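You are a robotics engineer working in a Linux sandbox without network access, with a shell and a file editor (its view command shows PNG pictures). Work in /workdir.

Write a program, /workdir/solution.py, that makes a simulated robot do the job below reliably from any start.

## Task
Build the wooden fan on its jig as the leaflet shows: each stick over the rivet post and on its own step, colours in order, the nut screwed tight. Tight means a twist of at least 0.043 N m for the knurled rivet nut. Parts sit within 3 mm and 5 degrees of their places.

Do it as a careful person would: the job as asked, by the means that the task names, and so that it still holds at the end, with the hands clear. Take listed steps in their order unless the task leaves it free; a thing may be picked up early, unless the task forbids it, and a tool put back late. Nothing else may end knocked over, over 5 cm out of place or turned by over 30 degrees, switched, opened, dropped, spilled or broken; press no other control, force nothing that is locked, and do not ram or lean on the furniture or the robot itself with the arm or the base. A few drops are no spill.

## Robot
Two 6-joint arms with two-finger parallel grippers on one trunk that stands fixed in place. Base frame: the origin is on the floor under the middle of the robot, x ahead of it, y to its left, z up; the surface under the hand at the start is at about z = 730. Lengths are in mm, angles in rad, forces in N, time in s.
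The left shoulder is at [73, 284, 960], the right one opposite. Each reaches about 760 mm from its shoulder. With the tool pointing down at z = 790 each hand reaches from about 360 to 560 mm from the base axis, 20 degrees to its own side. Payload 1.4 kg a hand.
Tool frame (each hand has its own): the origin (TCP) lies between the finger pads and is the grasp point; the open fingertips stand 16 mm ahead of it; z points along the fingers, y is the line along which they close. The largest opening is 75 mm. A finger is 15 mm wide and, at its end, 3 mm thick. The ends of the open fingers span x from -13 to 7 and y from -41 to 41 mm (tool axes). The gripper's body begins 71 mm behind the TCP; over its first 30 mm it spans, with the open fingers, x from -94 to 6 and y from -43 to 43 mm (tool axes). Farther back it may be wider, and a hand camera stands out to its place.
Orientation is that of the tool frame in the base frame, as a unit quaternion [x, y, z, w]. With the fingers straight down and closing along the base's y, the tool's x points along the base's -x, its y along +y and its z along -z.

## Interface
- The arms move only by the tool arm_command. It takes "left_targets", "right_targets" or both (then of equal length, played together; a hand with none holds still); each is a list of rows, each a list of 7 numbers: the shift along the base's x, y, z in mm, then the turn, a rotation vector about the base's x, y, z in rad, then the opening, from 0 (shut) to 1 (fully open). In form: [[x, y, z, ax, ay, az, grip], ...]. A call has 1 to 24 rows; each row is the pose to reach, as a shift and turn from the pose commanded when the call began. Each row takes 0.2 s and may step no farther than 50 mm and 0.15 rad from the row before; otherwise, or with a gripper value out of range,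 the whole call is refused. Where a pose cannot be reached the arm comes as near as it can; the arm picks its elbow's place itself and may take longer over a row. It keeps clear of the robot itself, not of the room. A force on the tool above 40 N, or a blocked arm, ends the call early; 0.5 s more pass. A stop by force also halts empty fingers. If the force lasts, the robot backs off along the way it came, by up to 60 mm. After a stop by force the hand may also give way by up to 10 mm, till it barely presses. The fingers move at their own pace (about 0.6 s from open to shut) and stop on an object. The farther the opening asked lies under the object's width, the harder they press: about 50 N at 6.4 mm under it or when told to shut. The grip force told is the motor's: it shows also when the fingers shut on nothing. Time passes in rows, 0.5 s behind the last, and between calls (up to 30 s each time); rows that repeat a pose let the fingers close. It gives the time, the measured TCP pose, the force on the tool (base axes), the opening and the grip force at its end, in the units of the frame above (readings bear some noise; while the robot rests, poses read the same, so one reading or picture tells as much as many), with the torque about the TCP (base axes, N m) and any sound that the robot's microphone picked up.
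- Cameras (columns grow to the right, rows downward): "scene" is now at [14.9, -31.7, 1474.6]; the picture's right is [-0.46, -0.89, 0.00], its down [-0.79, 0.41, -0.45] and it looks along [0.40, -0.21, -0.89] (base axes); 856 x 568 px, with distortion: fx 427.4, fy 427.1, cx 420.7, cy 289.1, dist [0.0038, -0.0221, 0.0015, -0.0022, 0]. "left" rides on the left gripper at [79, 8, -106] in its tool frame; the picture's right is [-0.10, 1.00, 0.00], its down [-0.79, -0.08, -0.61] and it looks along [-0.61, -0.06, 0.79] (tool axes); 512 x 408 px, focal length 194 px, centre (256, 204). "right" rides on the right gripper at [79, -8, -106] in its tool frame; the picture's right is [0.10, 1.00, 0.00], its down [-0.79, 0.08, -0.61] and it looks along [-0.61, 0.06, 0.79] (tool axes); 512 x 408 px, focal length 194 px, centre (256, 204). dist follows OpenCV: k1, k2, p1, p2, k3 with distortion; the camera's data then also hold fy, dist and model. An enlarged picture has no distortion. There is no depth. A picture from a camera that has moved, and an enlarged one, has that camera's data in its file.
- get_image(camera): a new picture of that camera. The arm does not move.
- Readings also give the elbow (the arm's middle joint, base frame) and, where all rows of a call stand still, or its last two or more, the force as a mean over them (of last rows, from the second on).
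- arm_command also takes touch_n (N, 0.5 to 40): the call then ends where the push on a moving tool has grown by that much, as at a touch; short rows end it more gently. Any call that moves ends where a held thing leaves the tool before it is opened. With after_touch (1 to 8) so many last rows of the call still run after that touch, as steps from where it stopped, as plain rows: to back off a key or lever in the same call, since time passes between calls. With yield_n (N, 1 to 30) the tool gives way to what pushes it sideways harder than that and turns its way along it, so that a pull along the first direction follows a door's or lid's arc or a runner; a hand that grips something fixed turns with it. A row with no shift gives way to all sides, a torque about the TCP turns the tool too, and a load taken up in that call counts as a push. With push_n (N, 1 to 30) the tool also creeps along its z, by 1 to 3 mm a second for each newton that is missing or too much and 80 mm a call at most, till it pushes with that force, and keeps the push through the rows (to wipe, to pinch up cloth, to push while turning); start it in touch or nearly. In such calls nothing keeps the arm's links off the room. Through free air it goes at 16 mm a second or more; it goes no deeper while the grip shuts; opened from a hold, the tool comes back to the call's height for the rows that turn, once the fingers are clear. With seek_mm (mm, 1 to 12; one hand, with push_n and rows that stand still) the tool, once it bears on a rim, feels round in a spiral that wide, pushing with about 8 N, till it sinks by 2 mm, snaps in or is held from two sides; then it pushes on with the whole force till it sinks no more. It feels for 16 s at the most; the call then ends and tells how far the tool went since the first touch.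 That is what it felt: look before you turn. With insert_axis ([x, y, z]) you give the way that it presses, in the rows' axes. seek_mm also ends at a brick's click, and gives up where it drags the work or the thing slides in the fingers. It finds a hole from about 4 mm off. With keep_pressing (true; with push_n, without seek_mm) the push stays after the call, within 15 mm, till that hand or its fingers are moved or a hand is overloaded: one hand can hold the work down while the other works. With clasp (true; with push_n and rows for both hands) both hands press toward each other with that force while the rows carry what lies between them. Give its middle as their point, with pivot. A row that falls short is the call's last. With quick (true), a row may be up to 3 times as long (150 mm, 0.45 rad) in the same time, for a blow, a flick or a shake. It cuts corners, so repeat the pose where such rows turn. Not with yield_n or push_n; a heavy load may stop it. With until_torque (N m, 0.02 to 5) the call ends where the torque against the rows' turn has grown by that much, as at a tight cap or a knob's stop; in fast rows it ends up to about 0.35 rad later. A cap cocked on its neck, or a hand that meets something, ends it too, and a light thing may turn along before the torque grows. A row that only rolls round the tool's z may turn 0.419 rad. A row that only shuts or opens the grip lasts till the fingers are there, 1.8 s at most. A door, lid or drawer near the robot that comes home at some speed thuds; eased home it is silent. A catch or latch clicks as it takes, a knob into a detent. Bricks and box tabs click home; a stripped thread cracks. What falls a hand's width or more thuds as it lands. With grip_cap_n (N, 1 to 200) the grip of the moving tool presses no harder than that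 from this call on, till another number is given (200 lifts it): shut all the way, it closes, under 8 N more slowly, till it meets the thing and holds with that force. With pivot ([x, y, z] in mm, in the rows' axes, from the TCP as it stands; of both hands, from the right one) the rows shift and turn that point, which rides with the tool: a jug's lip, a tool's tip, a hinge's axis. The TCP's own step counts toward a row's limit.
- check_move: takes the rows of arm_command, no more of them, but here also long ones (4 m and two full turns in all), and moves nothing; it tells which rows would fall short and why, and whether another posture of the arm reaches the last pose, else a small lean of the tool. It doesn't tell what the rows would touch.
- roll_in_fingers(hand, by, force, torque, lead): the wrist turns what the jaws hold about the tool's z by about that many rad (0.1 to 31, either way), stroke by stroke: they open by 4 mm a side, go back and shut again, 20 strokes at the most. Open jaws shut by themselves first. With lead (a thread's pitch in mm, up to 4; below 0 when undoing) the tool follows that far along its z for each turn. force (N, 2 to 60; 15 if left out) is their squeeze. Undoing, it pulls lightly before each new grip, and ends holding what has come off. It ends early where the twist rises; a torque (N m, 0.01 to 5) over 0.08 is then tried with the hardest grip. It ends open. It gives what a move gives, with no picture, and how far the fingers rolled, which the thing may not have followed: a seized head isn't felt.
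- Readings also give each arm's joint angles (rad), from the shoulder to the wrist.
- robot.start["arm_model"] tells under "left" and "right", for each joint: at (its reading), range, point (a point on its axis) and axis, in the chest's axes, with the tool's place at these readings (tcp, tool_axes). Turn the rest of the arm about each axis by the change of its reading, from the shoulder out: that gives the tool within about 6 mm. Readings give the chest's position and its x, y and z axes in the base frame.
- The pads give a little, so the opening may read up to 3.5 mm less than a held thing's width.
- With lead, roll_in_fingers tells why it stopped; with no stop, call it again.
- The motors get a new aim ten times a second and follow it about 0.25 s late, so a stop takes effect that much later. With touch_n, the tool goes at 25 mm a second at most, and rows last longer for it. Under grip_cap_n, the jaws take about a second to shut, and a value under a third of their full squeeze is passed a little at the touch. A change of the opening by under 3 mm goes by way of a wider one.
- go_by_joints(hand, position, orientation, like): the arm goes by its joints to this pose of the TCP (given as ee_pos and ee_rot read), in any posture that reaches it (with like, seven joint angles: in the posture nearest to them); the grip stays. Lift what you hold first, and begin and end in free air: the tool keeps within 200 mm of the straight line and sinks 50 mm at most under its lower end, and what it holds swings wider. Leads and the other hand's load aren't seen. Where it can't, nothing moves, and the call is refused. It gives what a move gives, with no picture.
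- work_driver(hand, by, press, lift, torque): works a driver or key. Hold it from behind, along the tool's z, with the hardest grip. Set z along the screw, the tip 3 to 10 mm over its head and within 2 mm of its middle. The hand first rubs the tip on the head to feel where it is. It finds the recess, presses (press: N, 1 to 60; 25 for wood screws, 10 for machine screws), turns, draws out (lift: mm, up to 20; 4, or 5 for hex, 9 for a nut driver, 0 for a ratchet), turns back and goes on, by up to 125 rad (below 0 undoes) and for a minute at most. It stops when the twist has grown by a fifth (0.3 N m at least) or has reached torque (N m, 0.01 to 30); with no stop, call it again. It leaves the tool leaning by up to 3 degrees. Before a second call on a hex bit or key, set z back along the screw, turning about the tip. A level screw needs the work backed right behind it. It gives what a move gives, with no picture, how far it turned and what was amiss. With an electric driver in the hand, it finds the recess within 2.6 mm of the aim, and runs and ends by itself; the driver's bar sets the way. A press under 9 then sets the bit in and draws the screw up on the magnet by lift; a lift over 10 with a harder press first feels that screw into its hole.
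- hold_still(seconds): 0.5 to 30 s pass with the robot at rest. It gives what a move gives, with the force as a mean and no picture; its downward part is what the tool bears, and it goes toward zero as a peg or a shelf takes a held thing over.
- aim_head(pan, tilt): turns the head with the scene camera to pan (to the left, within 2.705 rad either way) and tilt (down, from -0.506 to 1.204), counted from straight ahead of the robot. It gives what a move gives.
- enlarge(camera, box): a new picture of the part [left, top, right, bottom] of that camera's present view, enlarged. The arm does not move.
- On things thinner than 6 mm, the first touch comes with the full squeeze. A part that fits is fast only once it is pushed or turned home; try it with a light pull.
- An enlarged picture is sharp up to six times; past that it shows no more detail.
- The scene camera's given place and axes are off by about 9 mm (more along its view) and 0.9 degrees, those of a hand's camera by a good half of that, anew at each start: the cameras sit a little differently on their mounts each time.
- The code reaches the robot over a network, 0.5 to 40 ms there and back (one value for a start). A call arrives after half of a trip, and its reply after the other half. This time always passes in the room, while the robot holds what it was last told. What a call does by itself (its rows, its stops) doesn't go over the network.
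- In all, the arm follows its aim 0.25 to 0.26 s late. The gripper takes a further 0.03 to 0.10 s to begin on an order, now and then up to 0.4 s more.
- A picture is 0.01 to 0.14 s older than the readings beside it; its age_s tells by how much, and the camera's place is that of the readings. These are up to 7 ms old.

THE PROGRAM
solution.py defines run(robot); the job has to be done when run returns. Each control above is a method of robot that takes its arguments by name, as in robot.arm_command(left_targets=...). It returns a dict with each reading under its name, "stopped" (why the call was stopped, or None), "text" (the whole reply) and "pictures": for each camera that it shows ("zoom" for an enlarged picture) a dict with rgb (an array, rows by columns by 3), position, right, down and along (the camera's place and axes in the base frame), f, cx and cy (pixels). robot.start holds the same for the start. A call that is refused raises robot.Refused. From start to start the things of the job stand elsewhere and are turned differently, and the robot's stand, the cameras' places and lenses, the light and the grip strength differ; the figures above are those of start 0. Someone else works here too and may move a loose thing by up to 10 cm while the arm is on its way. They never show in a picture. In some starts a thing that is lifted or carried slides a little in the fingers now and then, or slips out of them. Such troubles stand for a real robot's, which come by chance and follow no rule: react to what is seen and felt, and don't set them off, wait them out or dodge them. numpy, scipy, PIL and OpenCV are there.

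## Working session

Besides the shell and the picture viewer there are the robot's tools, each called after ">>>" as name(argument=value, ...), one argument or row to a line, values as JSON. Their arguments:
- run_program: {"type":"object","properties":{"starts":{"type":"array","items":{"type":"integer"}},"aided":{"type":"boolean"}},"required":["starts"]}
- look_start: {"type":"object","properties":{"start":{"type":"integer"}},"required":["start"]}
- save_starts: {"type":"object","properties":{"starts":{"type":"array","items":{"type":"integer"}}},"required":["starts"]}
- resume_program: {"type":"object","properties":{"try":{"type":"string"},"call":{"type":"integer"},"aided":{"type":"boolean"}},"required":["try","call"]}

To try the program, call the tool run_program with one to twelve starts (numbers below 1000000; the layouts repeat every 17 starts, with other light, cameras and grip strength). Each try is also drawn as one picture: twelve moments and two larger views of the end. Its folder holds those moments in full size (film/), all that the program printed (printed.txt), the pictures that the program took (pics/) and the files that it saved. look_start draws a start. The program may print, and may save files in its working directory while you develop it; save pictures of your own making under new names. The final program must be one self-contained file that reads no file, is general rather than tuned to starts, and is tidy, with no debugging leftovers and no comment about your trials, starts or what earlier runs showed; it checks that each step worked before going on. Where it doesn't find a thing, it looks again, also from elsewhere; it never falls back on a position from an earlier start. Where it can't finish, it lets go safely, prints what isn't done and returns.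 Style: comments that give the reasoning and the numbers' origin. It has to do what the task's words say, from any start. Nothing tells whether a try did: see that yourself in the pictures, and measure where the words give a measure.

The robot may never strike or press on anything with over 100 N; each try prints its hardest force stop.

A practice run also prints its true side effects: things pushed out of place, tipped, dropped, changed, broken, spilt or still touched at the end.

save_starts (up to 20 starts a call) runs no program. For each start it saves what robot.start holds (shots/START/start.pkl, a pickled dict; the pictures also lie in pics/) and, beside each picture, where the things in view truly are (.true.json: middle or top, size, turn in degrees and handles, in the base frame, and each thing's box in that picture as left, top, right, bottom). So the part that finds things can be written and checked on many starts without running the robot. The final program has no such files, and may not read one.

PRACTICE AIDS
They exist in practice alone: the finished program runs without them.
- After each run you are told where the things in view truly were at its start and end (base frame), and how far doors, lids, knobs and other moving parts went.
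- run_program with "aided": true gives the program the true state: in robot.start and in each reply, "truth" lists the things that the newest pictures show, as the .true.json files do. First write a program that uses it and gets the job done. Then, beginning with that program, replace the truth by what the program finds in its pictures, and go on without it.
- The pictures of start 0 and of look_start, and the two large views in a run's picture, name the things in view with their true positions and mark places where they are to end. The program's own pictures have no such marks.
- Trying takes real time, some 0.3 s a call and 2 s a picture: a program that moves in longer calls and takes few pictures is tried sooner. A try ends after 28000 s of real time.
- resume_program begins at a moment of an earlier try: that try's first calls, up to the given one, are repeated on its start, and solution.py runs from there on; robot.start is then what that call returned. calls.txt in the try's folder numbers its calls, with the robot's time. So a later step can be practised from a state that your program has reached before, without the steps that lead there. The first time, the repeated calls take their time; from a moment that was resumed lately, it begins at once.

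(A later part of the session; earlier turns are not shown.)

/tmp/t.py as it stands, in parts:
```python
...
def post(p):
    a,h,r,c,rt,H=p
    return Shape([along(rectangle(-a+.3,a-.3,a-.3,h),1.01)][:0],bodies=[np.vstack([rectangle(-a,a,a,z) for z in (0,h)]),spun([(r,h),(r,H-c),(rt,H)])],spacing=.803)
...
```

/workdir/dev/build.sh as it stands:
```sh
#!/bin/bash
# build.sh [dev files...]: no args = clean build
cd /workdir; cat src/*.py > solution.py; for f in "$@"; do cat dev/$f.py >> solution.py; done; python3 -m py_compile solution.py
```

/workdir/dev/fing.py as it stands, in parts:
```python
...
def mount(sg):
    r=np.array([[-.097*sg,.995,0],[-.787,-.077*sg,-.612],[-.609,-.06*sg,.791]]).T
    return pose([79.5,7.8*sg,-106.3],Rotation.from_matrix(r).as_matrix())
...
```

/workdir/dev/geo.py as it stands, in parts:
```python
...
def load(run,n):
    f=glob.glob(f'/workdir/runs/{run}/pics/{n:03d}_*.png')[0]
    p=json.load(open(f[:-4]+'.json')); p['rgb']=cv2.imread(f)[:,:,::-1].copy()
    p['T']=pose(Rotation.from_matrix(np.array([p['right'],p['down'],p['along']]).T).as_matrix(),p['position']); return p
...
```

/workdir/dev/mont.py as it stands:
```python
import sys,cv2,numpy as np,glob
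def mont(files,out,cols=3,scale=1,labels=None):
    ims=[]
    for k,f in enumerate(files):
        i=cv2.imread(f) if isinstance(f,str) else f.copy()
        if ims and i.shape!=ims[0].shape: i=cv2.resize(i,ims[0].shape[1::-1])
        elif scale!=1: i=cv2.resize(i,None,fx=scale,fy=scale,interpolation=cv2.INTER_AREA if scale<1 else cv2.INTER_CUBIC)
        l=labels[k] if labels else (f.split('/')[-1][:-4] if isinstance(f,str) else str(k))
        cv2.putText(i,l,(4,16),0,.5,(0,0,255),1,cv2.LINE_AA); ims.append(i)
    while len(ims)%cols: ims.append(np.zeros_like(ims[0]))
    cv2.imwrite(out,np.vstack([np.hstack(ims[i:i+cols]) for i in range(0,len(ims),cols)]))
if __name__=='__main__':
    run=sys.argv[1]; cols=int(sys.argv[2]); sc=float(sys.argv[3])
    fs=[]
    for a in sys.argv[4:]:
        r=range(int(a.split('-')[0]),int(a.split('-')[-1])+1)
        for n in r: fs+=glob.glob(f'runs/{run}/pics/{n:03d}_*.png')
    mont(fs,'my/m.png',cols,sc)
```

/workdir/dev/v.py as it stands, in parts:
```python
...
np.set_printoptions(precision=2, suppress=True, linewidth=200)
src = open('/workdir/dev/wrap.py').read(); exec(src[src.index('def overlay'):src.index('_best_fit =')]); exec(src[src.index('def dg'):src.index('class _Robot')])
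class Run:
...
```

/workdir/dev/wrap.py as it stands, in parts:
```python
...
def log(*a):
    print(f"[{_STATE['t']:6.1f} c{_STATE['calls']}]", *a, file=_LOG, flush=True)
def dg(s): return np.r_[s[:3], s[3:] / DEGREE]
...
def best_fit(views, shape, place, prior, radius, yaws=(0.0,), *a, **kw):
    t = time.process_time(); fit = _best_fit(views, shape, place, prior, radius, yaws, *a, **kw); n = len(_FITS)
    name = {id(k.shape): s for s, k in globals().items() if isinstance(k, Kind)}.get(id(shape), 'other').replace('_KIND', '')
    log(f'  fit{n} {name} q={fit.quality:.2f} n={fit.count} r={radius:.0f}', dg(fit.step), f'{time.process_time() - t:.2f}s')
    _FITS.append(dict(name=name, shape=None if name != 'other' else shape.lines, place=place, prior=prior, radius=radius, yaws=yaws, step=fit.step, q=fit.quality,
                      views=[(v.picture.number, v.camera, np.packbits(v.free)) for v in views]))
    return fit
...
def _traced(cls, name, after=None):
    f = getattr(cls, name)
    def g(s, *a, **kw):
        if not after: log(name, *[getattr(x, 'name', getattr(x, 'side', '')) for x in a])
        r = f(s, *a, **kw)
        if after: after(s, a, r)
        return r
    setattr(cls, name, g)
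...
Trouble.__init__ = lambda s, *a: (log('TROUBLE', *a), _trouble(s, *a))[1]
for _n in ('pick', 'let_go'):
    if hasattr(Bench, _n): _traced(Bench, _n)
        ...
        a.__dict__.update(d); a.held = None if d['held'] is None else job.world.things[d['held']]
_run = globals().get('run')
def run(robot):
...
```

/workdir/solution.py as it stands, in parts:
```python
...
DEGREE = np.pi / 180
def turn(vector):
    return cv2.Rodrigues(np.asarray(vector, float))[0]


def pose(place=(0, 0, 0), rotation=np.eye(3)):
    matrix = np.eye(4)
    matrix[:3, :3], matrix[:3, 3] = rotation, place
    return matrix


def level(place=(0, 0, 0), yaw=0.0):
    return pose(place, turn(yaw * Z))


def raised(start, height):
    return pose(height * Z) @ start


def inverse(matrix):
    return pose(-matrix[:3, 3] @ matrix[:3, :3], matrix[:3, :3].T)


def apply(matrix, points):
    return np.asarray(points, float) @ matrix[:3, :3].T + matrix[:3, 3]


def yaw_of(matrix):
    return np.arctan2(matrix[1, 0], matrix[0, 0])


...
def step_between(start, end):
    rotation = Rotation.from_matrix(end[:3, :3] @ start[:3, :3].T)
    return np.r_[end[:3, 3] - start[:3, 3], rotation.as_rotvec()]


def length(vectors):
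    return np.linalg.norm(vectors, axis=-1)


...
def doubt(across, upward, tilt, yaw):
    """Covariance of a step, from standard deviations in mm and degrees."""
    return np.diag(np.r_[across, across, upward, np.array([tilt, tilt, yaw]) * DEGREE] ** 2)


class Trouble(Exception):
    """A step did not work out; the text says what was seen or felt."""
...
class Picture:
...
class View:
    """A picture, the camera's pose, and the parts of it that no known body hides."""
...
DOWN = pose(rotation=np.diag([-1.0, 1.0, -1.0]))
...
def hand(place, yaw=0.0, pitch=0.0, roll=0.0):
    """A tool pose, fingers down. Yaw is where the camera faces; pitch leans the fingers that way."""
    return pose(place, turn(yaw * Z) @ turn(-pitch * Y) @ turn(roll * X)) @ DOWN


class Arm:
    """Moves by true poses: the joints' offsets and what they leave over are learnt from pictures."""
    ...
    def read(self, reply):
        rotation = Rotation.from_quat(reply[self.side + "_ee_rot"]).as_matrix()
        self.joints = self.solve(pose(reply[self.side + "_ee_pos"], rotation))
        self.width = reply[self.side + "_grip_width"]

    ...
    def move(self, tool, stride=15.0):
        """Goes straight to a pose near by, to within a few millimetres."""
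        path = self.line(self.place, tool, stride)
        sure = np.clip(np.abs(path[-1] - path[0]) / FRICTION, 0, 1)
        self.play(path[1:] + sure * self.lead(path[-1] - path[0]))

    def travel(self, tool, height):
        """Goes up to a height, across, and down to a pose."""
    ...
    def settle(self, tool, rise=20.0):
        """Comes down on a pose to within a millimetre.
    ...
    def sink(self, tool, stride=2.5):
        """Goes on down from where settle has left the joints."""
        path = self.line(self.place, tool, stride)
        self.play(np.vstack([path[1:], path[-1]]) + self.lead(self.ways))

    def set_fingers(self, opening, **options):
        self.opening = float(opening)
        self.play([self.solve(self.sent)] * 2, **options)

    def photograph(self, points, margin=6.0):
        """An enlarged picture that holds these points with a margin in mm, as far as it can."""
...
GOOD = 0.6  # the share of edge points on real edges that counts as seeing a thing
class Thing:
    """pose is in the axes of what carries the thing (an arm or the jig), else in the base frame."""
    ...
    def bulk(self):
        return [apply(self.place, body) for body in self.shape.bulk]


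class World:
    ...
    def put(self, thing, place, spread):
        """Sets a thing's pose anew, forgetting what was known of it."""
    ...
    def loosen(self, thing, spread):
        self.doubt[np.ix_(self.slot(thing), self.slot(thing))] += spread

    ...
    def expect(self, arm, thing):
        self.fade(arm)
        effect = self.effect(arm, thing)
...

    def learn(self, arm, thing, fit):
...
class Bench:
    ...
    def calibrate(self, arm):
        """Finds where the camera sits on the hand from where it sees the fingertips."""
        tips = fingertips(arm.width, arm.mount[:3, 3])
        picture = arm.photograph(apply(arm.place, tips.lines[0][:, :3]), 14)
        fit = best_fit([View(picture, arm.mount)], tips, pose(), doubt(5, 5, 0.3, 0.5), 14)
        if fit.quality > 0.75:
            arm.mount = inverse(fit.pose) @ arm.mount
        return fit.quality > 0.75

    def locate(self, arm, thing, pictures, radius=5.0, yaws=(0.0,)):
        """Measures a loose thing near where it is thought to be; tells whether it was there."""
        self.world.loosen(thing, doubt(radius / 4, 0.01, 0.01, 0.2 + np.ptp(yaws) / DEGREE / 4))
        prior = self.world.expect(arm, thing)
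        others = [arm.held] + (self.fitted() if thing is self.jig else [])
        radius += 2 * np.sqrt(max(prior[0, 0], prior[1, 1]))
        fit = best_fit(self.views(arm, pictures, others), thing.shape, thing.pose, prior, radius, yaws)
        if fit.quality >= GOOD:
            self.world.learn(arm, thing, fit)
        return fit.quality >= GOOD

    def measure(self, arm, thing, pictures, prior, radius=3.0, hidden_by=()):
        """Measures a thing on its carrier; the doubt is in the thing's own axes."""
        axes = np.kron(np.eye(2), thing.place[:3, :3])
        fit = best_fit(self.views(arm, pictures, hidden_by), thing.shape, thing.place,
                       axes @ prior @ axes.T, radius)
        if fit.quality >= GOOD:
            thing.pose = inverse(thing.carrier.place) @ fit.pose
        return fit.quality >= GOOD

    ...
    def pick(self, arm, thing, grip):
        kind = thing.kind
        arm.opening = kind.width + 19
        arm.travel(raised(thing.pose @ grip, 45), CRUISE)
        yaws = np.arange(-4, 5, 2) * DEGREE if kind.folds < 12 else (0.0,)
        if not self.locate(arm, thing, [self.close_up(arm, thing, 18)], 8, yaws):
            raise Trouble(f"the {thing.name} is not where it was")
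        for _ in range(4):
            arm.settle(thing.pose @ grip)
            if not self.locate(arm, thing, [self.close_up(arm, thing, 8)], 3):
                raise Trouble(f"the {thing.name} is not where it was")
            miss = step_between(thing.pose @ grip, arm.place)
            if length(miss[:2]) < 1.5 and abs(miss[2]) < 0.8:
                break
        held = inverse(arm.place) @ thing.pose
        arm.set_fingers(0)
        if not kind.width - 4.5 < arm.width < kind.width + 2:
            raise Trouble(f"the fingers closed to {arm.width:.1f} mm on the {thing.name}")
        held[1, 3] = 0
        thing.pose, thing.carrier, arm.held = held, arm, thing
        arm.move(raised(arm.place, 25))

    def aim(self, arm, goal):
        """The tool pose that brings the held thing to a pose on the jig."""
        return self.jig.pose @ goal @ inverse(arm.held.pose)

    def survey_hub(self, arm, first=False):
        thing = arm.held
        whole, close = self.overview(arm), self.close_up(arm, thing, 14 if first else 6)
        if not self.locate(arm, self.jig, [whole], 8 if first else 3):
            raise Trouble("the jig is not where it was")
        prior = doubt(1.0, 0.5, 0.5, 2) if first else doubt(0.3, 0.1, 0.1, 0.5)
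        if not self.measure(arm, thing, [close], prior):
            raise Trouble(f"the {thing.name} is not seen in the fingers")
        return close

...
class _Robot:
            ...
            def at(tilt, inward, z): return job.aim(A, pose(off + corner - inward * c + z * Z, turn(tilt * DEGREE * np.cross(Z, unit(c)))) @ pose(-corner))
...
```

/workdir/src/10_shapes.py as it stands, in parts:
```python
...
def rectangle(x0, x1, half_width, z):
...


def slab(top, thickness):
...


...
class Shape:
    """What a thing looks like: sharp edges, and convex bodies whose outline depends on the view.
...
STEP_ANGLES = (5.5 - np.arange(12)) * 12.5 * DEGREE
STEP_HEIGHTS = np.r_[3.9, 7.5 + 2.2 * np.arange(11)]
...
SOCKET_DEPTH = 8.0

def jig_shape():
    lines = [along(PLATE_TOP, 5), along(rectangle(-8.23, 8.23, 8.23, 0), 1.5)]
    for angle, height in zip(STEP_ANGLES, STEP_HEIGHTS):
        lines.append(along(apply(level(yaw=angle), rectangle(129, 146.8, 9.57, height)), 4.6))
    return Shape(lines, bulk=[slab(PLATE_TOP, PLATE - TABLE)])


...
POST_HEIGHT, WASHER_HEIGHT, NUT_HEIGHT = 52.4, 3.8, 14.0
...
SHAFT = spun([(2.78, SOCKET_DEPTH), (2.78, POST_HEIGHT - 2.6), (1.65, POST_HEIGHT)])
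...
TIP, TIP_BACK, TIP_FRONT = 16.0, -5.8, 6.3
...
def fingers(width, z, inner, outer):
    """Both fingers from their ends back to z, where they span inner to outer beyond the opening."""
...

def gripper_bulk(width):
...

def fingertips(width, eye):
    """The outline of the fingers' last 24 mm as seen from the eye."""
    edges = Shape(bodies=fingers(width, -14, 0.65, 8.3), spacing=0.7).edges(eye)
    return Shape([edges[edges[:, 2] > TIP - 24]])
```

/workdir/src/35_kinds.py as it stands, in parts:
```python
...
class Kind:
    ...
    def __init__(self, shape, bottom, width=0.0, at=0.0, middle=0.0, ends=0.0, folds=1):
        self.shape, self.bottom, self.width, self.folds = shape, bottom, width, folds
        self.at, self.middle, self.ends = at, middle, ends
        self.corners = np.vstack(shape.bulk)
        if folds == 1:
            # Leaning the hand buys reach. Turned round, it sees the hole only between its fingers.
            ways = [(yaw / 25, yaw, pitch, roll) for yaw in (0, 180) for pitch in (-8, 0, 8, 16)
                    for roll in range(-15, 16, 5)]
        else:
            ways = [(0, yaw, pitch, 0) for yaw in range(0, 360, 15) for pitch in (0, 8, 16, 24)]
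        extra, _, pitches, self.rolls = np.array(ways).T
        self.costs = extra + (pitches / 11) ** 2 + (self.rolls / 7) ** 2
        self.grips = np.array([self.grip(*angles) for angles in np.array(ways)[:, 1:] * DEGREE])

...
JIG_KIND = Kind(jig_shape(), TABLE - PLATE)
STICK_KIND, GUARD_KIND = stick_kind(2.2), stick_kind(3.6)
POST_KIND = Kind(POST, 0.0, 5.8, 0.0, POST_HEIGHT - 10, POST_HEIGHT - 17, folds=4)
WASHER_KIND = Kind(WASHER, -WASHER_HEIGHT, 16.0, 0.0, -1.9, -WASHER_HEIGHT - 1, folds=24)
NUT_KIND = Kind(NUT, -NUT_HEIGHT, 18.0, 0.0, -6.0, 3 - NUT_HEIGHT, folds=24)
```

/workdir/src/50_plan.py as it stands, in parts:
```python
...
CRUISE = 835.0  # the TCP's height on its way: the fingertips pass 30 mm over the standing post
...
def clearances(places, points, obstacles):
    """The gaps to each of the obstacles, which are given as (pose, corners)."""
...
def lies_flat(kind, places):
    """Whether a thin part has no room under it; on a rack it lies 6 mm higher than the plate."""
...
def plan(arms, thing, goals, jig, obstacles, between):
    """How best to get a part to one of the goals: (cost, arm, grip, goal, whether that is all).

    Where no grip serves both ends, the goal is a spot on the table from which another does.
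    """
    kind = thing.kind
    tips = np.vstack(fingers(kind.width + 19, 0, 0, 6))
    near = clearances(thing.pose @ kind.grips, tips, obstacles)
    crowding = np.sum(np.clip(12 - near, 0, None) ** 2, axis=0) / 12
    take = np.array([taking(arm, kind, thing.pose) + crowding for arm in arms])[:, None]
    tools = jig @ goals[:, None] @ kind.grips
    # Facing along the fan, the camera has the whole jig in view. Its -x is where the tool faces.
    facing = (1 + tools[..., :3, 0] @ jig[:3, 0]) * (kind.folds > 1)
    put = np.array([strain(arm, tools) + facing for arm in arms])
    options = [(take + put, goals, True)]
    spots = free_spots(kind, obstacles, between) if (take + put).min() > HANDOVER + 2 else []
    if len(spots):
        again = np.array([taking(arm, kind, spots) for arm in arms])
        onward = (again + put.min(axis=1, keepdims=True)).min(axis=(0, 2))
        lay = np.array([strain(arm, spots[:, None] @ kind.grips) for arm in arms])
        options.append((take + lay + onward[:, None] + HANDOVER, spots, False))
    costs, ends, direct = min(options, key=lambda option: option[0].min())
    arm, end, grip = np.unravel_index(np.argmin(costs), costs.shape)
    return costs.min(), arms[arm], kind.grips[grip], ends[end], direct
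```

```bash
cd /workdir && python3 - <<'E'
def sub(path, a, b, n=1):
    s=open(path).read(); assert a in s, (path,a); open(path,'w').write(s.replace(a,b,n))
sub('src/35_kinds.py','''for pitch in (-8, 0, 8, 16)
                    for roll in range(-15, 16, 5)]''','''for pitch in range(-8, 25, 8)
                    for roll in range(-15, 16, 5)]''')
sub('src/50_plan.py','''    near = clearances(thing.pose @ kind.grips, tips, obstacles)
    crowding = np.sum(np.clip(12 - near, 0, None) ** 2, axis=0) / 12
''','''    near = clearances(thing.pose @ kind.grips, tips, obstacles)
    high = [apply(*obstacle)[:, 2].max() > thing.pose[2, 3] + kind.ends - 1 for obstacle in obstacles]
    crowding = np.sum(np.clip(12 - near[high], 0, None) ** 2, axis=0) / 12
''')
sub('src/10_shapes.py','''def fingertips(width, eye):
    """The outline of the fingers' last 24 mm as seen from the eye."""
    edges = Shape(bodies=fingers(width, -14, 0.65, 8.3), spacing=0.7).edges(eye)
    return Shape([edges[edges[:, 2] > TIP - 24]])
''','''def end_of(bodies, z, eye):
    """The outline of bodies beyond this z, as seen from the eye."""
    edges = Shape(bodies=bodies, spacing=0.6).edges(eye)
    return Shape([edges[edges[:, 2] > z]])
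''')
sub('src/10_shapes.py','''def jig_shape():''','''RACK = slab(rectangle(-20, 181, 70, -10), 10)  # the piece of a rack's board under and beside a stick


def jig_shape():''')
E
cat > src/60_hands.py <<'E'


# ------------------------------------------------------------------------------------------
# Looking, picking up and putting in place.
# ------------------------------------------------------------------------------------------

POST_TOP = POST_HEIGHT - SOCKET_DEPTH
# Where to aim, in mm off the measured place, when a part has not gone in at once.
NUDGES = [0 * X, 0 * X, X, -X, Y, -Y, 0 * X, 2 * X, -2 * X, X + Y, -X - Y, X - Y, Y - X]


class Bench:
    def __init__(self, robot):
        self.robot = robot
        self.arms = [Arm(robot, "left"), Arm(robot, "right")]
        self.world = World(self.arms)
        self.jig, self.post = Thing("jig", JIG_KIND), Thing("post", POST_KIND)

    def views(self, arm, pictures, hidden_by=()):
        bodies = [apply(arm.place, body) for body in gripper_bulk(arm.width)]
        bodies += [body for thing in hidden_by if thing for body in thing.bulk]
        return [View(picture, arm.place @ arm.mount, bodies) for picture in pictures]

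    def fitted(self):
        return [thing for thing in self.world.things if thing.carrier is self.jig]

    def calibrate(self, arm):
        """Finds where the camera sits on the hand from where it sees the fingertips."""
        tips = end_of(fingers(arm.width, -14, 0.65, 8.3), TIP - 24, arm.mount[:3, 3])
        picture = arm.photograph(apply(arm.place, tips.lines[0][:, :3]), 14)
        fit = best_fit([View(picture, arm.mount)], tips, pose(), doubt(5, 5, 0.3, 0.5), 14)
        if fit.quality > 0.75:
            arm.mount = inverse(fit.pose) @ arm.mount
        return fit.quality > 0.75

    def locate(self, arm, thing, pictures, radius=5.0, yaws=(0.0,)):
        """Measures a loose thing near where it is thought to be; tells whether it was there."""
        self.world.loosen(thing, doubt(radius / 4, 0.01, 0.01, 0.2 + np.ptp(yaws) / DEGREE / 4))
        prior = self.world.expect(arm, thing)
        others = [arm.held] + (self.fitted() if thing is self.jig else [])
        radius += 2 * np.sqrt(max(prior[0, 0], prior[1, 1]))
        fit = best_fit(self.views(arm, pictures, others), thing.shape, thing.pose, prior, radius, yaws)
        if fit.quality >= GOOD:
            self.world.learn(arm, thing, fit)
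        return fit.quality >= GOOD

    def measure(self, arm, thing, pictures, prior, radius=3.0, hidden_by=(), shape=None):
        """Measures a thing on its carrier; the doubt is in the thing's own axes."""
        axes = np.kron(np.eye(2), thing.place[:3, :3])
        fit = best_fit(self.views(arm, pictures, hidden_by), shape or thing.shape, thing.place,
                       axes @ prior @ axes.T, radius)
        if fit.quality >= GOOD:
            thing.pose = inverse(thing.carrier.place) @ fit.pose
        return fit.quality >= GOOD

    def close_up(self, arm, thing, margin):
        corners = thing.kind.corners
        if thing.carrier is arm:
            corners = corners[corners[:, 0] < 40]
        return arm.photograph(apply(thing.place, corners), margin)

    def overview(self, arm):
        return arm.photograph(self.jig.bulk[0], 10)

    def pick(self, arm, thing, grip):
        kind = thing.kind
        arm.opening = kind.width + 19
        arm.travel(raised(thing.pose @ grip, 45), CRUISE)
        yaws = np.arange(-4, 5, 2) * DEGREE if kind.folds < 12 else (0.0,)
        if not self.locate(arm, thing, [self.close_up(arm, thing, 18)], 8, yaws):
            raise Trouble(f"the {thing.name} is not where it was")
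        # Over a floor, the fingers are lined up just above it and then set down on it.
        hover = kind.bottom - kind.ends + 2.5 if lies_flat(kind, thing.pose) else 0.0
        for _ in range(4):
            arm.settle(raised(thing.pose @ grip, hover))
            if not self.locate(arm, thing, [self.close_up(arm, thing, 8)], 3):
                raise Trouble(f"the {thing.name} is not where it was")
            miss = step_between(raised(thing.pose @ grip, hover), arm.place)
            if length(miss[:2]) < 2.0 and abs(miss[2]) < 1.0:
                break
        if hover:
            arm.sink(raised(thing.pose @ grip, hover - 5), 1.2)
        held = inverse(arm.place) @ thing.pose
        arm.set_fingers(0)
        if not kind.width - 4.5 < arm.width < kind.width + 2:
            raise Trouble(f"the fingers closed to {arm.width:.1f} mm on the {thing.name}")
        held[1, 3] = 0
        thing.pose, thing.carrier, arm.held = held, arm, thing
        arm.move(raised(arm.place, 25))

    def aim(self, arm, goal):
        """The tool pose that brings the held thing to a pose on the jig."""
        return self.jig.pose @ goal @ inverse(arm.held.pose)

    def miss(self, arm, goal):
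        return step_between(self.jig.pose @ goal, arm.held.place)

    def see_jig(self, arm, radius=3.0):
        whole = self.overview(arm)
        if not self.locate(arm, self.jig, [whole], radius):
            raise Trouble("the jig is not where it was")
        return whole

    def see_held(self, arm, pictures, prior):
        if not self.measure(arm, arm.held, pictures, prior):
            raise Trouble(f"the {arm.held.name} is not seen in the fingers")

    def see_post(self, arm):
        """Measures the tip of the post, which has half a millimetre of play in its socket."""
        tip = end_of([SHAFT], POST_HEIGHT - 7, apply(inverse(self.post.place) @ arm.place, arm.mount[:3, 3]))
        picture = arm.photograph(apply(self.post.place, SHAFT), 6)
        self.post.pose = pose(-SOCKET_DEPTH * Z)
        return self.measure(arm, self.post, [picture], doubt(0.8, 0.1, 0.1, 0.1), 2.0, [arm.held], tip)

    def arrive(self, arm, mouth):
        """Carries the part to just beyond its mouth, where both are in plain view."""
        beyond = raised(self.aim(arm, mouth), 16) @ pose(-12 * X)
        arm.travel(beyond, CRUISE + 25 * (arm.held is self.post))
        whole = self.see_jig(arm, 8)
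        self.see_held(arm, [self.close_up(arm, arm.held, 14), whole], doubt(1.0, 0.7, 1.0, 2))

    def line_up(self, arm, goal):
        for _ in range(4):
            arm.settle(self.aim(arm, goal))
            self.see_jig(arm)
            miss = self.miss(arm, goal)
            if length(miss[:2]) < 1.0 and abs(miss[2]) < 1.5 and abs(miss[5]) < 0.8 * DEGREE:
                return

    def engage(self, arm, mouth, depth):
        """Lowers the part from its mouth by depth. The arm is soft, so one that misses rests lightly."""
        for nudge in NUDGES:
            self.line_up(arm, pose(0.8 * nudge + 2 * Z) @ mouth)
            arm.sink(self.aim(arm, pose(0.8 * nudge - (depth + 2) * Z) @ mouth), 1.2)
            self.see_jig(arm)
            if self.miss(arm, mouth)[2] < -0.7 * depth:
                return
        raise Trouble(f"the {arm.held.name} does not go in")

    def seat_post(self, arm, goal):
        mouth = raised(goal, SOCKET_DEPTH)
        self.arrive(arm, mouth)
        self.engage(arm, mouth, SOCKET_DEPTH)
        self.let_go(arm, goal, self.jig)

    def over_post(self, arm, goal):
        """Brings the part to the post; gives the pose in which its underside meets the tip."""
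        mouth = raised(goal, POST_TOP - arm.held.kind.bottom - goal[2, 3])
        self.arrive(arm, mouth)
        self.see_post(arm)
        return pose(self.post.pose[:3, 3] * [1, 1, 0]) @ mouth

    def thread(self, arm, goal):
        mouth = self.over_post(arm, goal)
        # The fingertips reach below the part, so it is let go where they are just clear.
        tips = apply(inverse(arm.held.pose), np.vstack(fingers(arm.width, 0, 0, 3)))
        drop = max(arm.held.kind.bottom - tips[:, 2].min(), 0) + 0.5
        way = mouth[2, 3] - goal[2, 3] - drop
        self.engage(arm, mouth, min(way, 8))
        arm.sink(self.aim(arm, raised(mouth, -way)))
        self.let_go(arm, goal, self.jig)

    def let_go(self, arm, place, carrier=None):
        thing = arm.held
        arm.set_fingers(thing.kind.width + 8)
        arm.held = None
        self.world.put(thing, place, doubt(4, 0.3, 0.1, 2))
        thing.carrier = carrier
        arm.move(raised(arm.place, 55), 8)

    def lay_down(self, arm, spot):
        kind = arm.held.kind
        tool = raised(spot, max(kind.bottom - kind.ends, 0)) @ inverse(arm.held.pose)
        arm.travel(raised(tool, 25), CRUISE)
        arm.settle(raised(tool, 3))
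        arm.sink(raised(tool, -3), 1.2)
        self.let_go(arm, spot)
E
cat > src/70_job.py <<'E'


# ------------------------------------------------------------------------------------------
# The job, in the leaflet's order.
# ------------------------------------------------------------------------------------------

HALF_FAN = ["guard", "red", "orange", "yellow", "green", "blue"]
KINDS = {"post": POST_KIND, "washer": WASHER_KIND, "nut": NUT_KIND, "guard": GUARD_KIND,
         **dict.fromkeys(HALF_FAN[1:], STICK_KIND)}


def leaflet():
    """The name of each part in turn, with the poses on the jig that all count as its place."""
    top = STEP_HEIGHTS[-1] - GUARD_KIND.bottom
    steps = [("post", -SOCKET_DEPTH, 0), ("washer", WASHER_HEIGHT, 0)]
    steps += [(name, height - KINDS[name].bottom, angle)
              for name, height, angle in zip(HALF_FAN + HALF_FAN[::-1], STEP_HEIGHTS, STEP_ANGLES)]
    steps += [("washer", top + WASHER_HEIGHT, 0), ("nut", top + WASHER_HEIGHT + NUT_HEIGHT, 0)]
    return [(name, np.array([level(z * Z, yaw + more) for more in
                             np.linspace(0, 2 * np.pi, KINDS[name].folds, endpoint=False)]))
            for name, z, yaw in steps]


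class Job(Bench):
    def __init__(self, robot):
        super().__init__(robot)
        self.to_do, self.racks, self.working = leaflet(), [], None

    def loose(self, name):
        return [thing for thing in self.world.things if thing.name == name and not thing.carrier]

    def park(self, arm):
        """Folds an arm up high, turned toward its own rack but never toward the other arm."""
        rack = max((place[:3, 3] for place in self.racks), key=lambda at: arm.sign * at[1]) - arm.base
        swing = arm.sign * np.clip(arm.sign * np.arctan2(rack[1], rack[0]), 0, 0.7)
        arm.travel(hand(arm.base + turn(swing * Z) @ [200, 0, 30], swing), 900)

    def use(self, arm):
        if self.working not in (None, arm):
            self.park(self.working)
        self.working = arm

    def plan_for(self, thing, goals):
        obstacles = [(other.place, other.kind.corners) for other in self.world.things if other is not thing]
        obstacles += [(place, RACK) for place in self.racks]
        sides = [place[1, 3] for place in self.racks]
        return plan(self.arms, thing, goals, self.jig.pose, obstacles, (min(sides), max(sides)))

    def choose(self):
        """Of two like parts, takes the one that leaves the easier work for both."""
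        name, goals = self.to_do[0]
        later = [goals for other, goals in self.to_do[1:] if other == name]
        choices = []
        for thing in self.loose(name):
            cost, *way = self.plan_for(thing, goals)
            cost += sum(min(self.plan_for(other, then)[0], 100) for then in later
                        for other in self.loose(name) if other is not thing)
            choices.append((cost, thing, *way))
        return min(choices, key=lambda choice: choice[0])

    def advance(self):
        cost, thing, arm, grip, goal, direct = self.choose()
        if cost == np.inf:
            raise Trouble(f"neither arm can bring the {thing.name} to its place")
        self.use(arm)
        self.pick(arm, thing, grip)
        if not direct:
            return self.lay_down(arm, goal)
        {POST_KIND: self.seat_post, NUT_KIND: self.screw}.get(thing.kind, self.thread)(arm, goal)
        self.to_do.pop(0)
E
python3 - <<'E'
def sub(path, a, b, n=1):
    s=open(path).read(); assert a in s, (path,a); open(path,'w').write(s.replace(a,b,n))
p='/workdir/dev/wrap.py'
s=open(p).read(); a=s.index("for _n in ('pick'"); b=s.index('_run = globals')
s=s[:a]+'''for _n in ('pick', 'let_go', 'arrive', 'engage', 'lay_down', 'screw'):
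    if hasattr(Bench, _n): _traced(Bench, _n)
_traced(Bench, 'miss', lambda s, a, r: log('  MISS', dg(r)))
_traced(Bench, 'see_held', lambda s, a, r: log('  in hand', dg(step_between(DOWN, a[0].held.pose))))
_traced(Bench, 'see_post', lambda s, a, r: log('  post', r, s.post.pose[:3, 3]))
_traced(Job, 'choose', lambda s, a, r: log('PLAN', len(s.to_do), f'{r[0]:.1f}', r[1].name, r[1].pose[:3, 3], r[2].side, dg(step_between(DOWN, r[3]))[3:], r[4][:3, 3], round(yaw_of(r[4]) / DEGREE), r[5]))
class _Pickler(pickle.Pickler):
    def persistent_id(s, o):
        if isinstance(o, _Robot): return 'robot'
        if isinstance(o, Picture): return 'lens'
        if isinstance(o, (Kind, Shape)):
            for n, k in globals().items():
                if n.endswith('_KIND') and (k is o or k.shape is o): return n + ('' if k is o else '.shape')
        if isinstance(o, type) and o.__name__ in ('Job', 'Arm', 'World', 'Thing'): return o.__name__
def checkpoint(job, tag=''):
    _Pickler(open(f"ck_{_STATE['calls']}.pkl", 'wb')).dump(job); log('CHECKPOINT', tag)
def restore(robot, path):
    class U(pickle.Unpickler):
        def persistent_load(s, n):
            if n == 'lens': return Picture(pickle.load(open('/workdir/shots/0/start.pkl', 'rb'))['pictures']['right'])
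            return robot if n == 'robot' else eval(n)
    _STATE['calls'] = int(path.split('_')[-1][:-4]); return U(open(path, 'rb')).load()
'''+s[b:]
open(p,'w').write(s)
E
cat > dev/x3.py <<'E'

def seed(job, layout):
    for name, place in pickle.load(open('/workdir/my/layouts.pkl', 'rb'))[layout]:
        t = {'jig': job.jig, 'post': job.post}.get(name) or Thing(name, KINDS[name])
        job.world.put(t, place, doubt(3, .3, .1, 1.5))
        if name in HALF_FAN: job.racks.append(place)
def main(robot):
    job = Job(robot); seed(job, 0); L, R = job.arms; job.screw = None
    for A, looks in ((L, (([300, 0, 930], -.7), ([330, -60, 880], -1.2))), (R, (([340, -225, 930], 0), ([350, -150, 880], -.5), ([370, -290, 860], .6)))):
        job.use(A)
        for i, (p, yaw) in enumerate(looks):
            A.travel(hand(p, yaw), 850)
            if i == 0: log('cal', job.calibrate(A))
            job.locate(A, job.jig, [job.overview(A)], 10, np.arange(-6, 7, 2) * DEGREE)
    while len(job.to_do) > 1:
        checkpoint(job); job.advance()
    checkpoint(job)
E
dev/build.sh wrap x3 && python3 -c "
import os; os.chdir('/tmp'); exec(open('/workdir/solution.py').read())"
```

```text
(no output)
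```

>>> run_program(
  starts=[0,17,34],
)

```text
start 0: the program ran to its end; ended at 70 s after 50 calls; force stops 0; side effects: none; picture: runs/013_start0/film.png
truly, at the start (base frame, mm): fan jig middle [395.0, -225.0, 755.0], turned -90.0 degrees; rivet post middle [223.0, -229.0, 756.0], turned 2.0 degrees; pearl washer middle [255.0, 130.0, 750.0], turned -90.0 degrees; pearl washer middle [272.0, -588.0, 750.0], turned -86.0 degrees; fan guard stick middle [443.0, -520.0, 750.0], turned -86.0 degrees; red fan stick middle [347.0, 74.0, 749.0], turned -90.0 degrees; orange fan stick middle [318.0, -529.0, 749.0], turned -86.0 degrees; yellow fan stick middle [473.0, 74.0, 749.0], turned -90.0 degrees; green fan stick middle [527.0, -513.0, 749.0], turned -86.0 degrees; blue fan stick middle [389.0, 74.0, 749.0], turned -90.0 degrees; blue fan stick middle [360.0, -526.0, 749.0], turned -86.0 degrees; green fan stick middle [515.0, 74.0, 749.0], turned -90.0 degrees; yellow fan stick middle [485.0, -517.0, 749.0], turned -86.0 degrees; orange fan stick middle [305.0, 74.0, 749.0], turned -90.0 degrees; red fan stick middle [401.0, -523.0, 749.0], turned -86.0 degrees; fan guard stick middle [431.0, 74.0, 750.0], turned -90.0 degrees
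truly, at the end (base frame, mm): fan jig middle [395.0, -225.0, 755.0], turned -90.0 degrees; rivet post middle [317.0, -225.0, 760.0], turned -90.0 degrees; pearl washer middle [255.0, 130.0, 750.0], turned -90.0 degrees; pearl washer middle [272.0, -588.0, 750.0], turned -86.0 degrees; fan guard stick middle [443.0, -520.0, 750.0], turned -86.0 degrees; red fan stick middle [347.0, 74.0, 749.0], turned -90.0 degrees; orange fan stick middle [318.0, -529.0, 749.0], turned -86.0 degrees; yellow fan stick middle [473.0, 74.0, 749.0], turned -90.0 degrees; green fan stick middle [527.0, -513.0, 749.0], turned -86.0 degrees; blue fan stick middle [389.0, 74.0, 749.0], turned -90.0 degrees; blue fan stick middle [360.0, -526.0, 749.0], turned -86.0 degrees; green fan stick middle [515.0, 74.0, 749.0], turned -90.0 degrees; yellow fan stick middle [485.0, -517.0, 749.0], turned -86.0 degrees; orange fan stick middle [305.0, 74.0, 749.0], turned -90.0 degrees; red fan stick middle [401.0, -523.0, 749.0], turned -86.0 degrees; fan guard stick middle [431.0, 74.0, 750.0], turned -90.0 degrees
ick
    raise Trouble(f"the fingers closed to {arm.width:.1f} mm on the {thing.name}")
<run_path>.Trouble: the fingers closed to 0.0 mm on the washer

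start 17: the program ran to its end; ended at 62 s after 46 calls; force stops 0; side effects: none; picture: runs/013_start17/film.png
truly, at the start (base frame, mm): fan jig middle [395.0, -225.0, 755.0], turned -90.0 degrees; rivet post middle [223.0, -229.0, 756.0], turned 2.0 degrees; pearl washer middle [255.0, 130.0, 750.0], turned -90.0 degrees; pearl washer middle [272.0, -588.0, 750.0], turned -86.0 degrees; fan guard stick middle [443.0, -520.0, 750.0], turned -86.0 degrees; red fan stick middle [347.0, 74.0, 749.0], turned -90.0 degrees; orange fan stick middle [318.0, -529.0, 749.0], turned -86.0 degrees; yellow fan stick middle [473.0, 74.0, 749.0], turned -90.0 degrees; green fan stick middle [527.0, -513.0, 749.0], turned -86.0 degrees; blue fan stick middle [389.0, 74.0, 749.0], turned -90.0 degrees; blue fan stick middle [360.0, -526.0, 749.0], turned -86.0 degrees; green fan stick middle [515.0, 74.0, 749.0], turned -90.0 degrees; yellow fan stick middle [485.0, -517.0, 749.0], turned -86.0 degrees; orange fan stick middle [305.0, 74.0, 749.0], turned -90.0 degrees; red fan stick middle [401.0, -523.0, 749.0], turned -86.0 degrees; fan guard stick middle [431.0, 74.0, 750.0], turned -90.0 degrees
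truly, at the end (base frame, mm): fan jig middle [395.0, -225.0, 755.0], turned -90.0 degrees; rivet post middle [317.0, -225.0, 760.0], turned -90.0 degrees; pearl washer middle [255.0, 130.0, 750.0], turned -90.0 degrees; pearl washer middle [272.0, -588.0, 750.0], turned -86.0 degrees; fan guard stick middle [443.0, -520.0, 750.0], turned -86.0 degrees; red fan stick middle [347.0, 74.0, 749.0], turned -90.0 degrees; orange fan stick middle [318.0, -529.0, 749.0], turned -86.0 degrees; yellow fan stick middle [473.0, 74.0, 749.0], turned -90.0 degrees; green fan stick middle [527.0, -513.0, 749.0], turned -86.0 degrees; blue fan stick middle [389.0, 74.0, 749.0], turned -90.0 degrees; blue fan stick middle [360.0, -526.0, 749.0], turned -86.0 degrees; green fan stick middle [515.0, 74.0, 749.0], turned -90.0 degrees; yellow fan stick middle [485.0, -517.0, 749.0], turned -86.0 degrees; orange fan stick middle [305.0, 74.0, 749.0], turned -90.0 degrees; red fan stick middle [401.0, -523.0, 749.0], turned -86.0 degrees; fan guard stick middle [431.0, 74.0, 750.0], turned -90.0 degrees
ick
    raise Trouble(f"the fingers closed to {arm.width:.1f} mm on the {thing.name}")
<run_path>.Trouble: the fingers closed to 0.0 mm on the washer

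start 34: the program ran to its end; ended at 60 s after 44 calls; force stops 0; side effects: none; picture: runs/013_start34/film.png
truly, at the start (base frame, mm): fan jig middle [395.0, -225.0, 755.0], turned -90.0 degrees; rivet post middle [223.0, -229.0, 756.0], turned 2.0 degrees; pearl washer middle [255.0, 130.0, 750.0], turned -90.0 degrees; pearl washer middle [272.0, -588.0, 750.0], turned -86.0 degrees; fan guard stick middle [443.0, -520.0, 750.0], turned -86.0 degrees; red fan stick middle [347.0, 74.0, 749.0], turned -90.0 degrees; orange fan stick middle [318.0, -529.0, 749.0], turned -86.0 degrees; yellow fan stick middle [473.0, 74.0, 749.0], turned -90.0 degrees; green fan stick middle [527.0, -513.0, 749.0], turned -86.0 degrees; blue fan stick middle [389.0, 74.0, 749.0], turned -90.0 degrees; blue fan stick middle [360.0, -526.0, 749.0], turned -86.0 degrees; green fan stick middle [515.0, 74.0, 749.0], turned -90.0 degrees; yellow fan stick middle [485.0, -517.0, 749.0], turned -86.0 degrees; orange fan stick middle [305.0, 74.0, 749.0], turned -90.0 degrees; red fan stick middle [401.0, -523.0, 749.0], turned -86.0 degrees; fan guard stick middle [431.0, 74.0, 750.0], turned -90.0 degrees
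truly, at the end (base frame, mm): fan jig middle [395.0, -225.0, 755.0], turned -90.0 degrees; pearl washer middle [255.0, 130.0, 750.0], turned -90.0 degrees; pearl washer middle [272.0, -588.0, 750.0], turned -86.0 degrees; fan guard stick middle [443.0, -520.0, 750.0], turned -86.0 degrees; red fan stick middle [347.0, 74.0, 749.0], turned -90.0 degrees; orange fan stick middle [318.0, -529.0, 749.0], turned -86.0 degrees; yellow fan stick middle [473.0, 74.0, 749.0], turned -90.0 degrees; green fan stick middle [527.0, -513.0, 749.0], turned -86.0 degrees; blue fan stick middle [389.0, 74.0, 749.0], turned -90.0 degrees; blue fan stick middle [360.0, -526.0, 749.0], turned -86.0 degrees; green fan stick middle [515.0, 74.0, 749.0], turned -90.0 degrees; yellow fan stick middle [485.0, -517.0, 749.0], turned -86.0 degrees; orange fan stick middle [305.0, 74.0, 749.0], turned -90.0 degrees; red fan stick middle [401.0, -523.0, 749.0], turned -86.0 degrees; fan guard stick middle [431.0, 74.0, 750.0], turned -90.0 degrees; knurled rivet nut middle [207.0, -411.0, 737.0], turned 161.0 degrees
ick
    raise Trouble(f"the fingers closed to {arm.width:.1f} mm on the {thing.name}")
<run_path>.Trouble: the fingers closed to 0.0 mm on the washer
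```

```bash
cd /workdir && grep -v "learn\|fit" runs/013_start17/log.txt | cut -c1-150 | head -60; grep "WASHER\|learn washer" runs/013_start17/log.txt | cut -c1-170; python3 dev/v.py 013_start17 4 0.75 c36-46
```

```text
[   2.6 c2] cal True
[  11.0 c8] cal True
[  17.5 c13] CHECKPOINT 
[  17.5 c13] PLAN 16 0.7 post [ 223. -229.  730.] right [ 0.  0. 75.] [-0. -0. -8.] -90 True
[  17.5 c13] pick right post 
[  23.7 c16]   settle miss(read) [-1.75 -0.65 -0.46 -0.22  0.38 -0.01] dq [ 1.8   3.12  0.77  3.76  0.6  -2.08] [ 1  1  1 -1  1  1]
[  27.4 c18]   settle miss(read) [-0.79 -0.13 -0.77  0.02  0.09  0.08] dq [ 0.89  1.73  2.97 -3.6   1.31  0.49] [ 1  1  1 -1  1  1]
[  28.6 c20]   fingers 0 -> 4.3 49.4
[  29.5 c21] arrive right 
[  34.4 c24]   in hand [-0.37  0.04 50.96  0.08 -0.45 76.02]
[  34.4 c24] engage right  
[  37.9 c25]   settle miss(read) [ 0.7   0.83 -0.86 -0.11 -0.03 -0.09] dq [ 3.15  4.64 -2.68 -2.07 -2.02 -4.67] [ 1  1  1 -1  1  1]
[  37.9 c26]   MISS [ 1.38 -0.99 -0.62 -0.19 -0.1  -0.63]
[  41.5 c27]   settle miss(read) [-1.15 -1.34  0.71  0.18 -0.03  0.16] dq [-4.84 -6.79  6.52 -0.86  2.94  7.71] [ 1  1  1 -1  1  1]
[  41.5 c28]   MISS [-0.87 -1.15  0.93  0.21 -0.04  0.16]
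[  45.1 c29]   settle miss(read) [ 0.2  -0.69 -0.08 -0.14  0.    0.05] dq [-0.95  0.75 -0.83  0.6  -2.37  1.83] [ 1  1  1 -1  1  1]
[  45.1 c30]   MISS [-0.21 -0.9  -0.21 -0.12  0.05  0.03]
[  48.0 c31]   sink miss(read) [ 0.38 -0.2   1.04 -0.01  0.04  0.03] F [-0.2, 0.4, 2.4]
[  48.0 c32]   MISS [ 0.47 -0.32 -8.93  0.02 -0.01  0.11]
[  48.0 c32] let_go right  jig
[  49.1 c33]   fingers 13.8 -> 13.3 0.0
[  51.1 c34] CHECKPOINT 
[  51.1 c34] PLAN 15 1.3 washer [255.  130.  752.3] right [  -0.   -0. -120.] [0.  0.  3.8] 120 True
[  51.1 c34] pick right washer 
[  57.8 c36] CALL arm_command {} right hand out of reach, approached as far as the arm can: row 4 (row 4: the arm would meet the other arm; short by 1
[  58.6 c38] CALL arm_command {} right hand out of reach, approached as far as the arm can: row 1 (row 1: the arm would meet the other arm; short by 2
[  58.6 c38]   settle miss(read) [ 14.04 -13.93  76.16   0.71  -0.04  -6.  ] dq [ -40.84 -133.16  -63.94  185.26    3.48  -63.99] [ 1  1  1 -1  1  1]
[  59.4 c40] CALL arm_command {} right hand out of reach, approached as far as the arm can: row 1 (row 1: the arm would meet the other arm; short by 3
[  59.4 c40]   settle miss(read) [ 13.84 -13.48  76.15   0.5   -0.13  -6.16] dq [ -39.3  -127.59  -74.14  192.97    0.94  -68.32] [ 1  1  1 -1  1  1]
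[  60.2 c42] CALL arm_command {} right hand out of reach, approached as far as the arm can: row 1 (row 1: the arm would meet the other arm; short by 3
[  60.2 c42]   settle miss(read) [ 13.77 -13.17  76.19   0.35  -0.18  -6.25] dq [ -38.36 -123.69  -81.44  198.59   -0.81  -70.72] [ 1  1  1 -1  1  1]
[  61.0 c44] CALL arm_command {} right hand out of reach, approached as far as the arm can: row 1 (row 1: the arm would meet the other arm; short by 3
[  61.0 c44]   settle miss(read) [ 13.74 -13.01  76.29   0.23  -0.23  -6.21] dq [ -37.74 -121.37  -86.06  202.68   -2.11  -70.71] [ 1  1  1 -1  1  1]
[  62.2 c46]   fingers 0 -> 0.0 35.5
[  62.2 c46] TROUBLE the fingers closed to 0.0 mm on the washer
[  62.2 c46] Traceback (most recent call last):
  File "solution.py", line 1071, in run
    try: (globals().get('main') or _run)(_Robot(robot))
         ~~~~~~~~~~~~~~~~~~~~~~~~~~~~~~~^^^^^^^^^^^^^^^
  File "solution.py", line 1089, in main
    checkpoint(job); job.advance()
                     ~~~~~~~~~~~^^
  File "solution.py", line 992, in advance
    self.pick(arm, thing, grip)
    ~~~~~~~~~^^^^^^^^^^^^^^^^^^
  File "solution.py", line 1037, in g
    r = f(s, *a, **kw)
  File "solution.py", line 835, in pick
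    raise Trouble(f"the fingers closed to {arm.width:.1f} mm on the {thing.name}")
<run_path>.Trouble: the fingers closed to 0.0 mm on the washer

[  57.8 c37]   fit16 WASHER q=0.99 n=96 r=22 [-4.58  5.66  1.93  0.52  0.12  0.75] 0.05s
[  57.8 c37]     learn washer [254.2  131.61 752.33] -89.9 off [-1.7   0.31 -0.49  2.06  0.69 -3.14] left [ 0.23 -0.65 -1.08 -0.38 -0.11 -0.05]
[  58.6 c39]   fit17 WASHER q=1.00 n=96 r=5 [ 0.08 -0.02  0.08  0.22  0.08  0.16] 0.03s
[  58.6 c39]     learn washer [254.27 131.01 752.33] -89.8 off [-1.66  0.34 -0.53  2.1   0.65 -3.2 ] left [ 0.21 -0.46 -1.13 -0.55 -0.17 -0.07]
[  59.4 c41]   fit18 WASHER q=1.00 n=96 r=5 [-0.    0.02  0.01  0.15  0.05  0.08] 0.03s
[  59.4 c41]     learn washer [254.27 130.61 752.33] -89.7 off [-1.63  0.36 -0.55  2.14  0.63 -3.24] left [ 0.21 -0.33 -1.13 -0.66 -0.21 -0.08]
[  60.2 c43]   fit19 WASHER q=1.00 n=96 r=5 [-0.02  0.04 -0.06  0.12  0.04 -0.04] 0.03s
[  60.2 c43]     learn washer [254.24 130.31 752.33] -89.7 off [-1.6   0.37 -0.57  2.16  0.62 -3.22] left [ 0.22 -0.23 -1.09 -0.76 -0.24 -0.07]
[  61.0 c45]   fit20 WASHER q=0.99 n=96 r=5 [-0.02 -0.07 -0.02  0.08  0.03 -0.04] 0.03s
[  61.0 c45]     learn washer [254.21 130.03 752.33] -89.7 off [-1.59  0.38 -0.58  2.18  0.6  -3.21] left [ 0.23 -0.17 -1.08 -0.82 -0.26 -0.07]
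```

View /workdir/my/m.png

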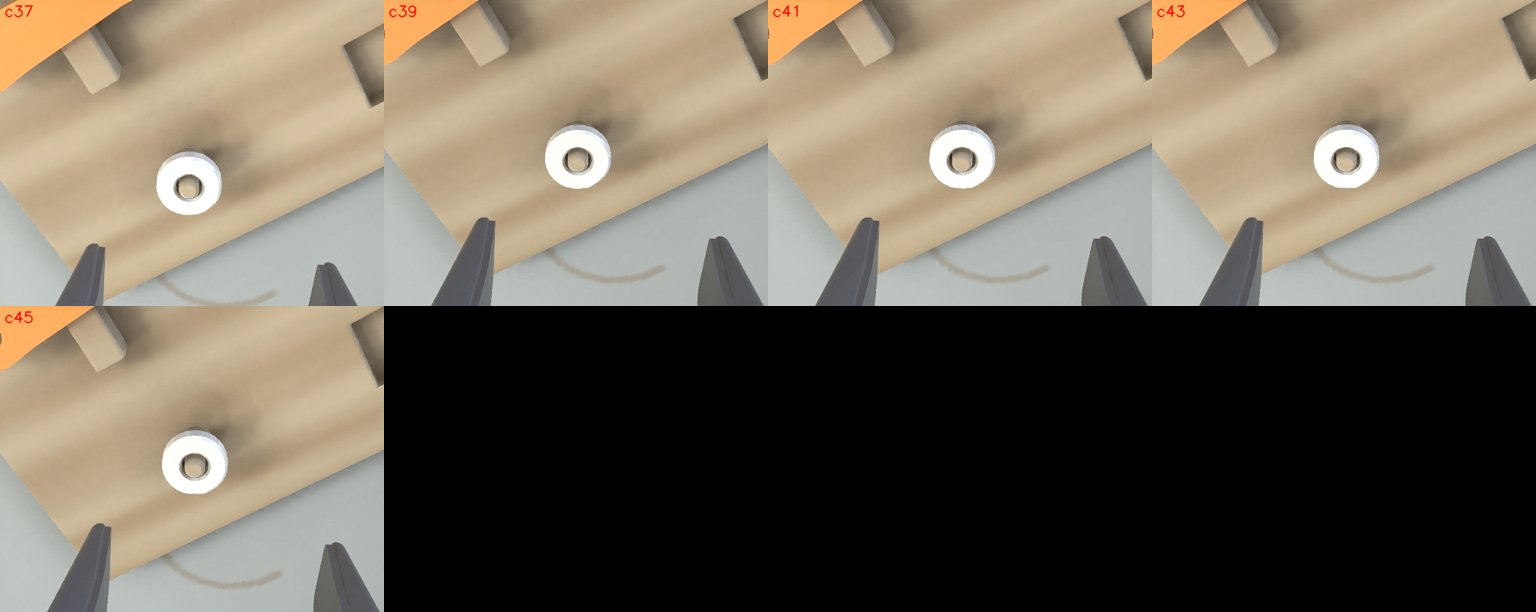

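```bash
cd /workdir && python3 - <<'E'
import pickle,numpy as np,cv2,sys
sys.path.insert(0,'dev')
from mont import mont
ims=[]
for n in range(17):
    s=pickle.load(open(f'shots/{n}/start.pkl','rb'))
    print(n,np.round(s['left_ee_pos']).astype(int),np.round(s['right_ee_pos']).astype(int),np.round(s['pictures']['scene']['position']).astype(int),s['chest position'],s['pictures']['scene']['rgb'].shape)
    ims.append(s['pictures']['scene']['rgb'][:,:,::-1].copy())
mont([ims[i] for i in (1,2,3,4,5,6,7,8,9,10,11,13)],'my/m.png',3,.62,[str(i) for i in (1,2,3,4,5,6,7,8,9,10,11,13)])
E
grep "CALL" runs/013_start17/log.txt | head -2
```

```text
0 [269  -8 949] [ 158 -535 1015] [  15  -32 1475] [-0.1, -0.0, 960.1] (568, 856, 3)
1 [270  35 949] [ 360 -299  946] [-414  839 2177] [-0.0, -0.1, 959.7] (568, 856, 3)
2 [356 476 951] [ 384 -270  947] [-177  580 1420] [-0.1, -0.1, 960.1] (568, 856, 3)
3 [328 222 948] [ 314 -109  984] [-142 1007 2278] [0.1, 0.1, 959.8] (568, 856, 3)
4 [272   0 951] [ 268 -328  947] [ 177  155 1751] [0.2, 0.0, 960.0] (568, 856, 3)
5 [262  76 988] [ 337 -204  948] [-424  857 2100] [0.1, 0.0, 960.1] (568, 856, 3)
6 [363 159 949] [ 282 -180 1011] [ -90  704 1914] [0.1, 0.0, 960.0] (568, 856, 3)
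7 [318  91 948] [ 342 -290  947] [-450  686 2183] [0.1, 0.1, 960.1] (568, 856, 3)
8 [313 360 946] [ 287 -270 1003] [-356  685 1767] [-0.1, 0.1, 960.1] (568, 856, 3)
9 [325  66 950] [ 353 -290  947] [ -69  813 2283] [-0.0, 0.1, 960.0] (568, 856, 3)
10 [307 376 945] [ 189 -532  946] [ 311  -71 1858] [-0.0, -0.1, 959.9] (568, 856, 3)
11 [315 348 943] [ 157 -537  999] [-296  963 2083] [-0.1, 0.2, 960.1] (568, 856, 3)
12 [395 400 941] [ 280 -278  998] [ -25  395 1661] [0.1, 0.0, 960.1] (568, 856, 3)
13 [310 367 947] [ 176 -528  946] [-625  815 1996] [0.0, 0.1, 959.9] (568, 856, 3)
14 [272  30 950] [ 306 -300  946] [-349  969 2047] [-0.0, 0.1, 960.1] (568, 856, 3)
15 [316 346 946] [ 242 -363  946] [-328  713 1655] [0.1, -0.1, 960.0] (568, 856, 3)
16 [380 432 949] [ 360 -307  948] [-237  936 2166] [0.1, -0.0, 960.0] (568, 856, 3)
[  57.8 c36] CALL arm_command {} right hand out of reach, approached as far as the arm can: row 4 (row 4: the arm would meet the other arm; short by 14.0 mm and 0.087 rad) | right joints allow a turn about the tool's z of: [0.0, -0.524]
[  58.6 c38] CALL arm_command {} right hand out of reach, approached as far as the arm can: row 1 (row 1: the arm would meet the other arm; short by 20.0 mm and 0.052 rad) | right joints allow a turn about the tool's z of: [0.0, -0.524]
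```

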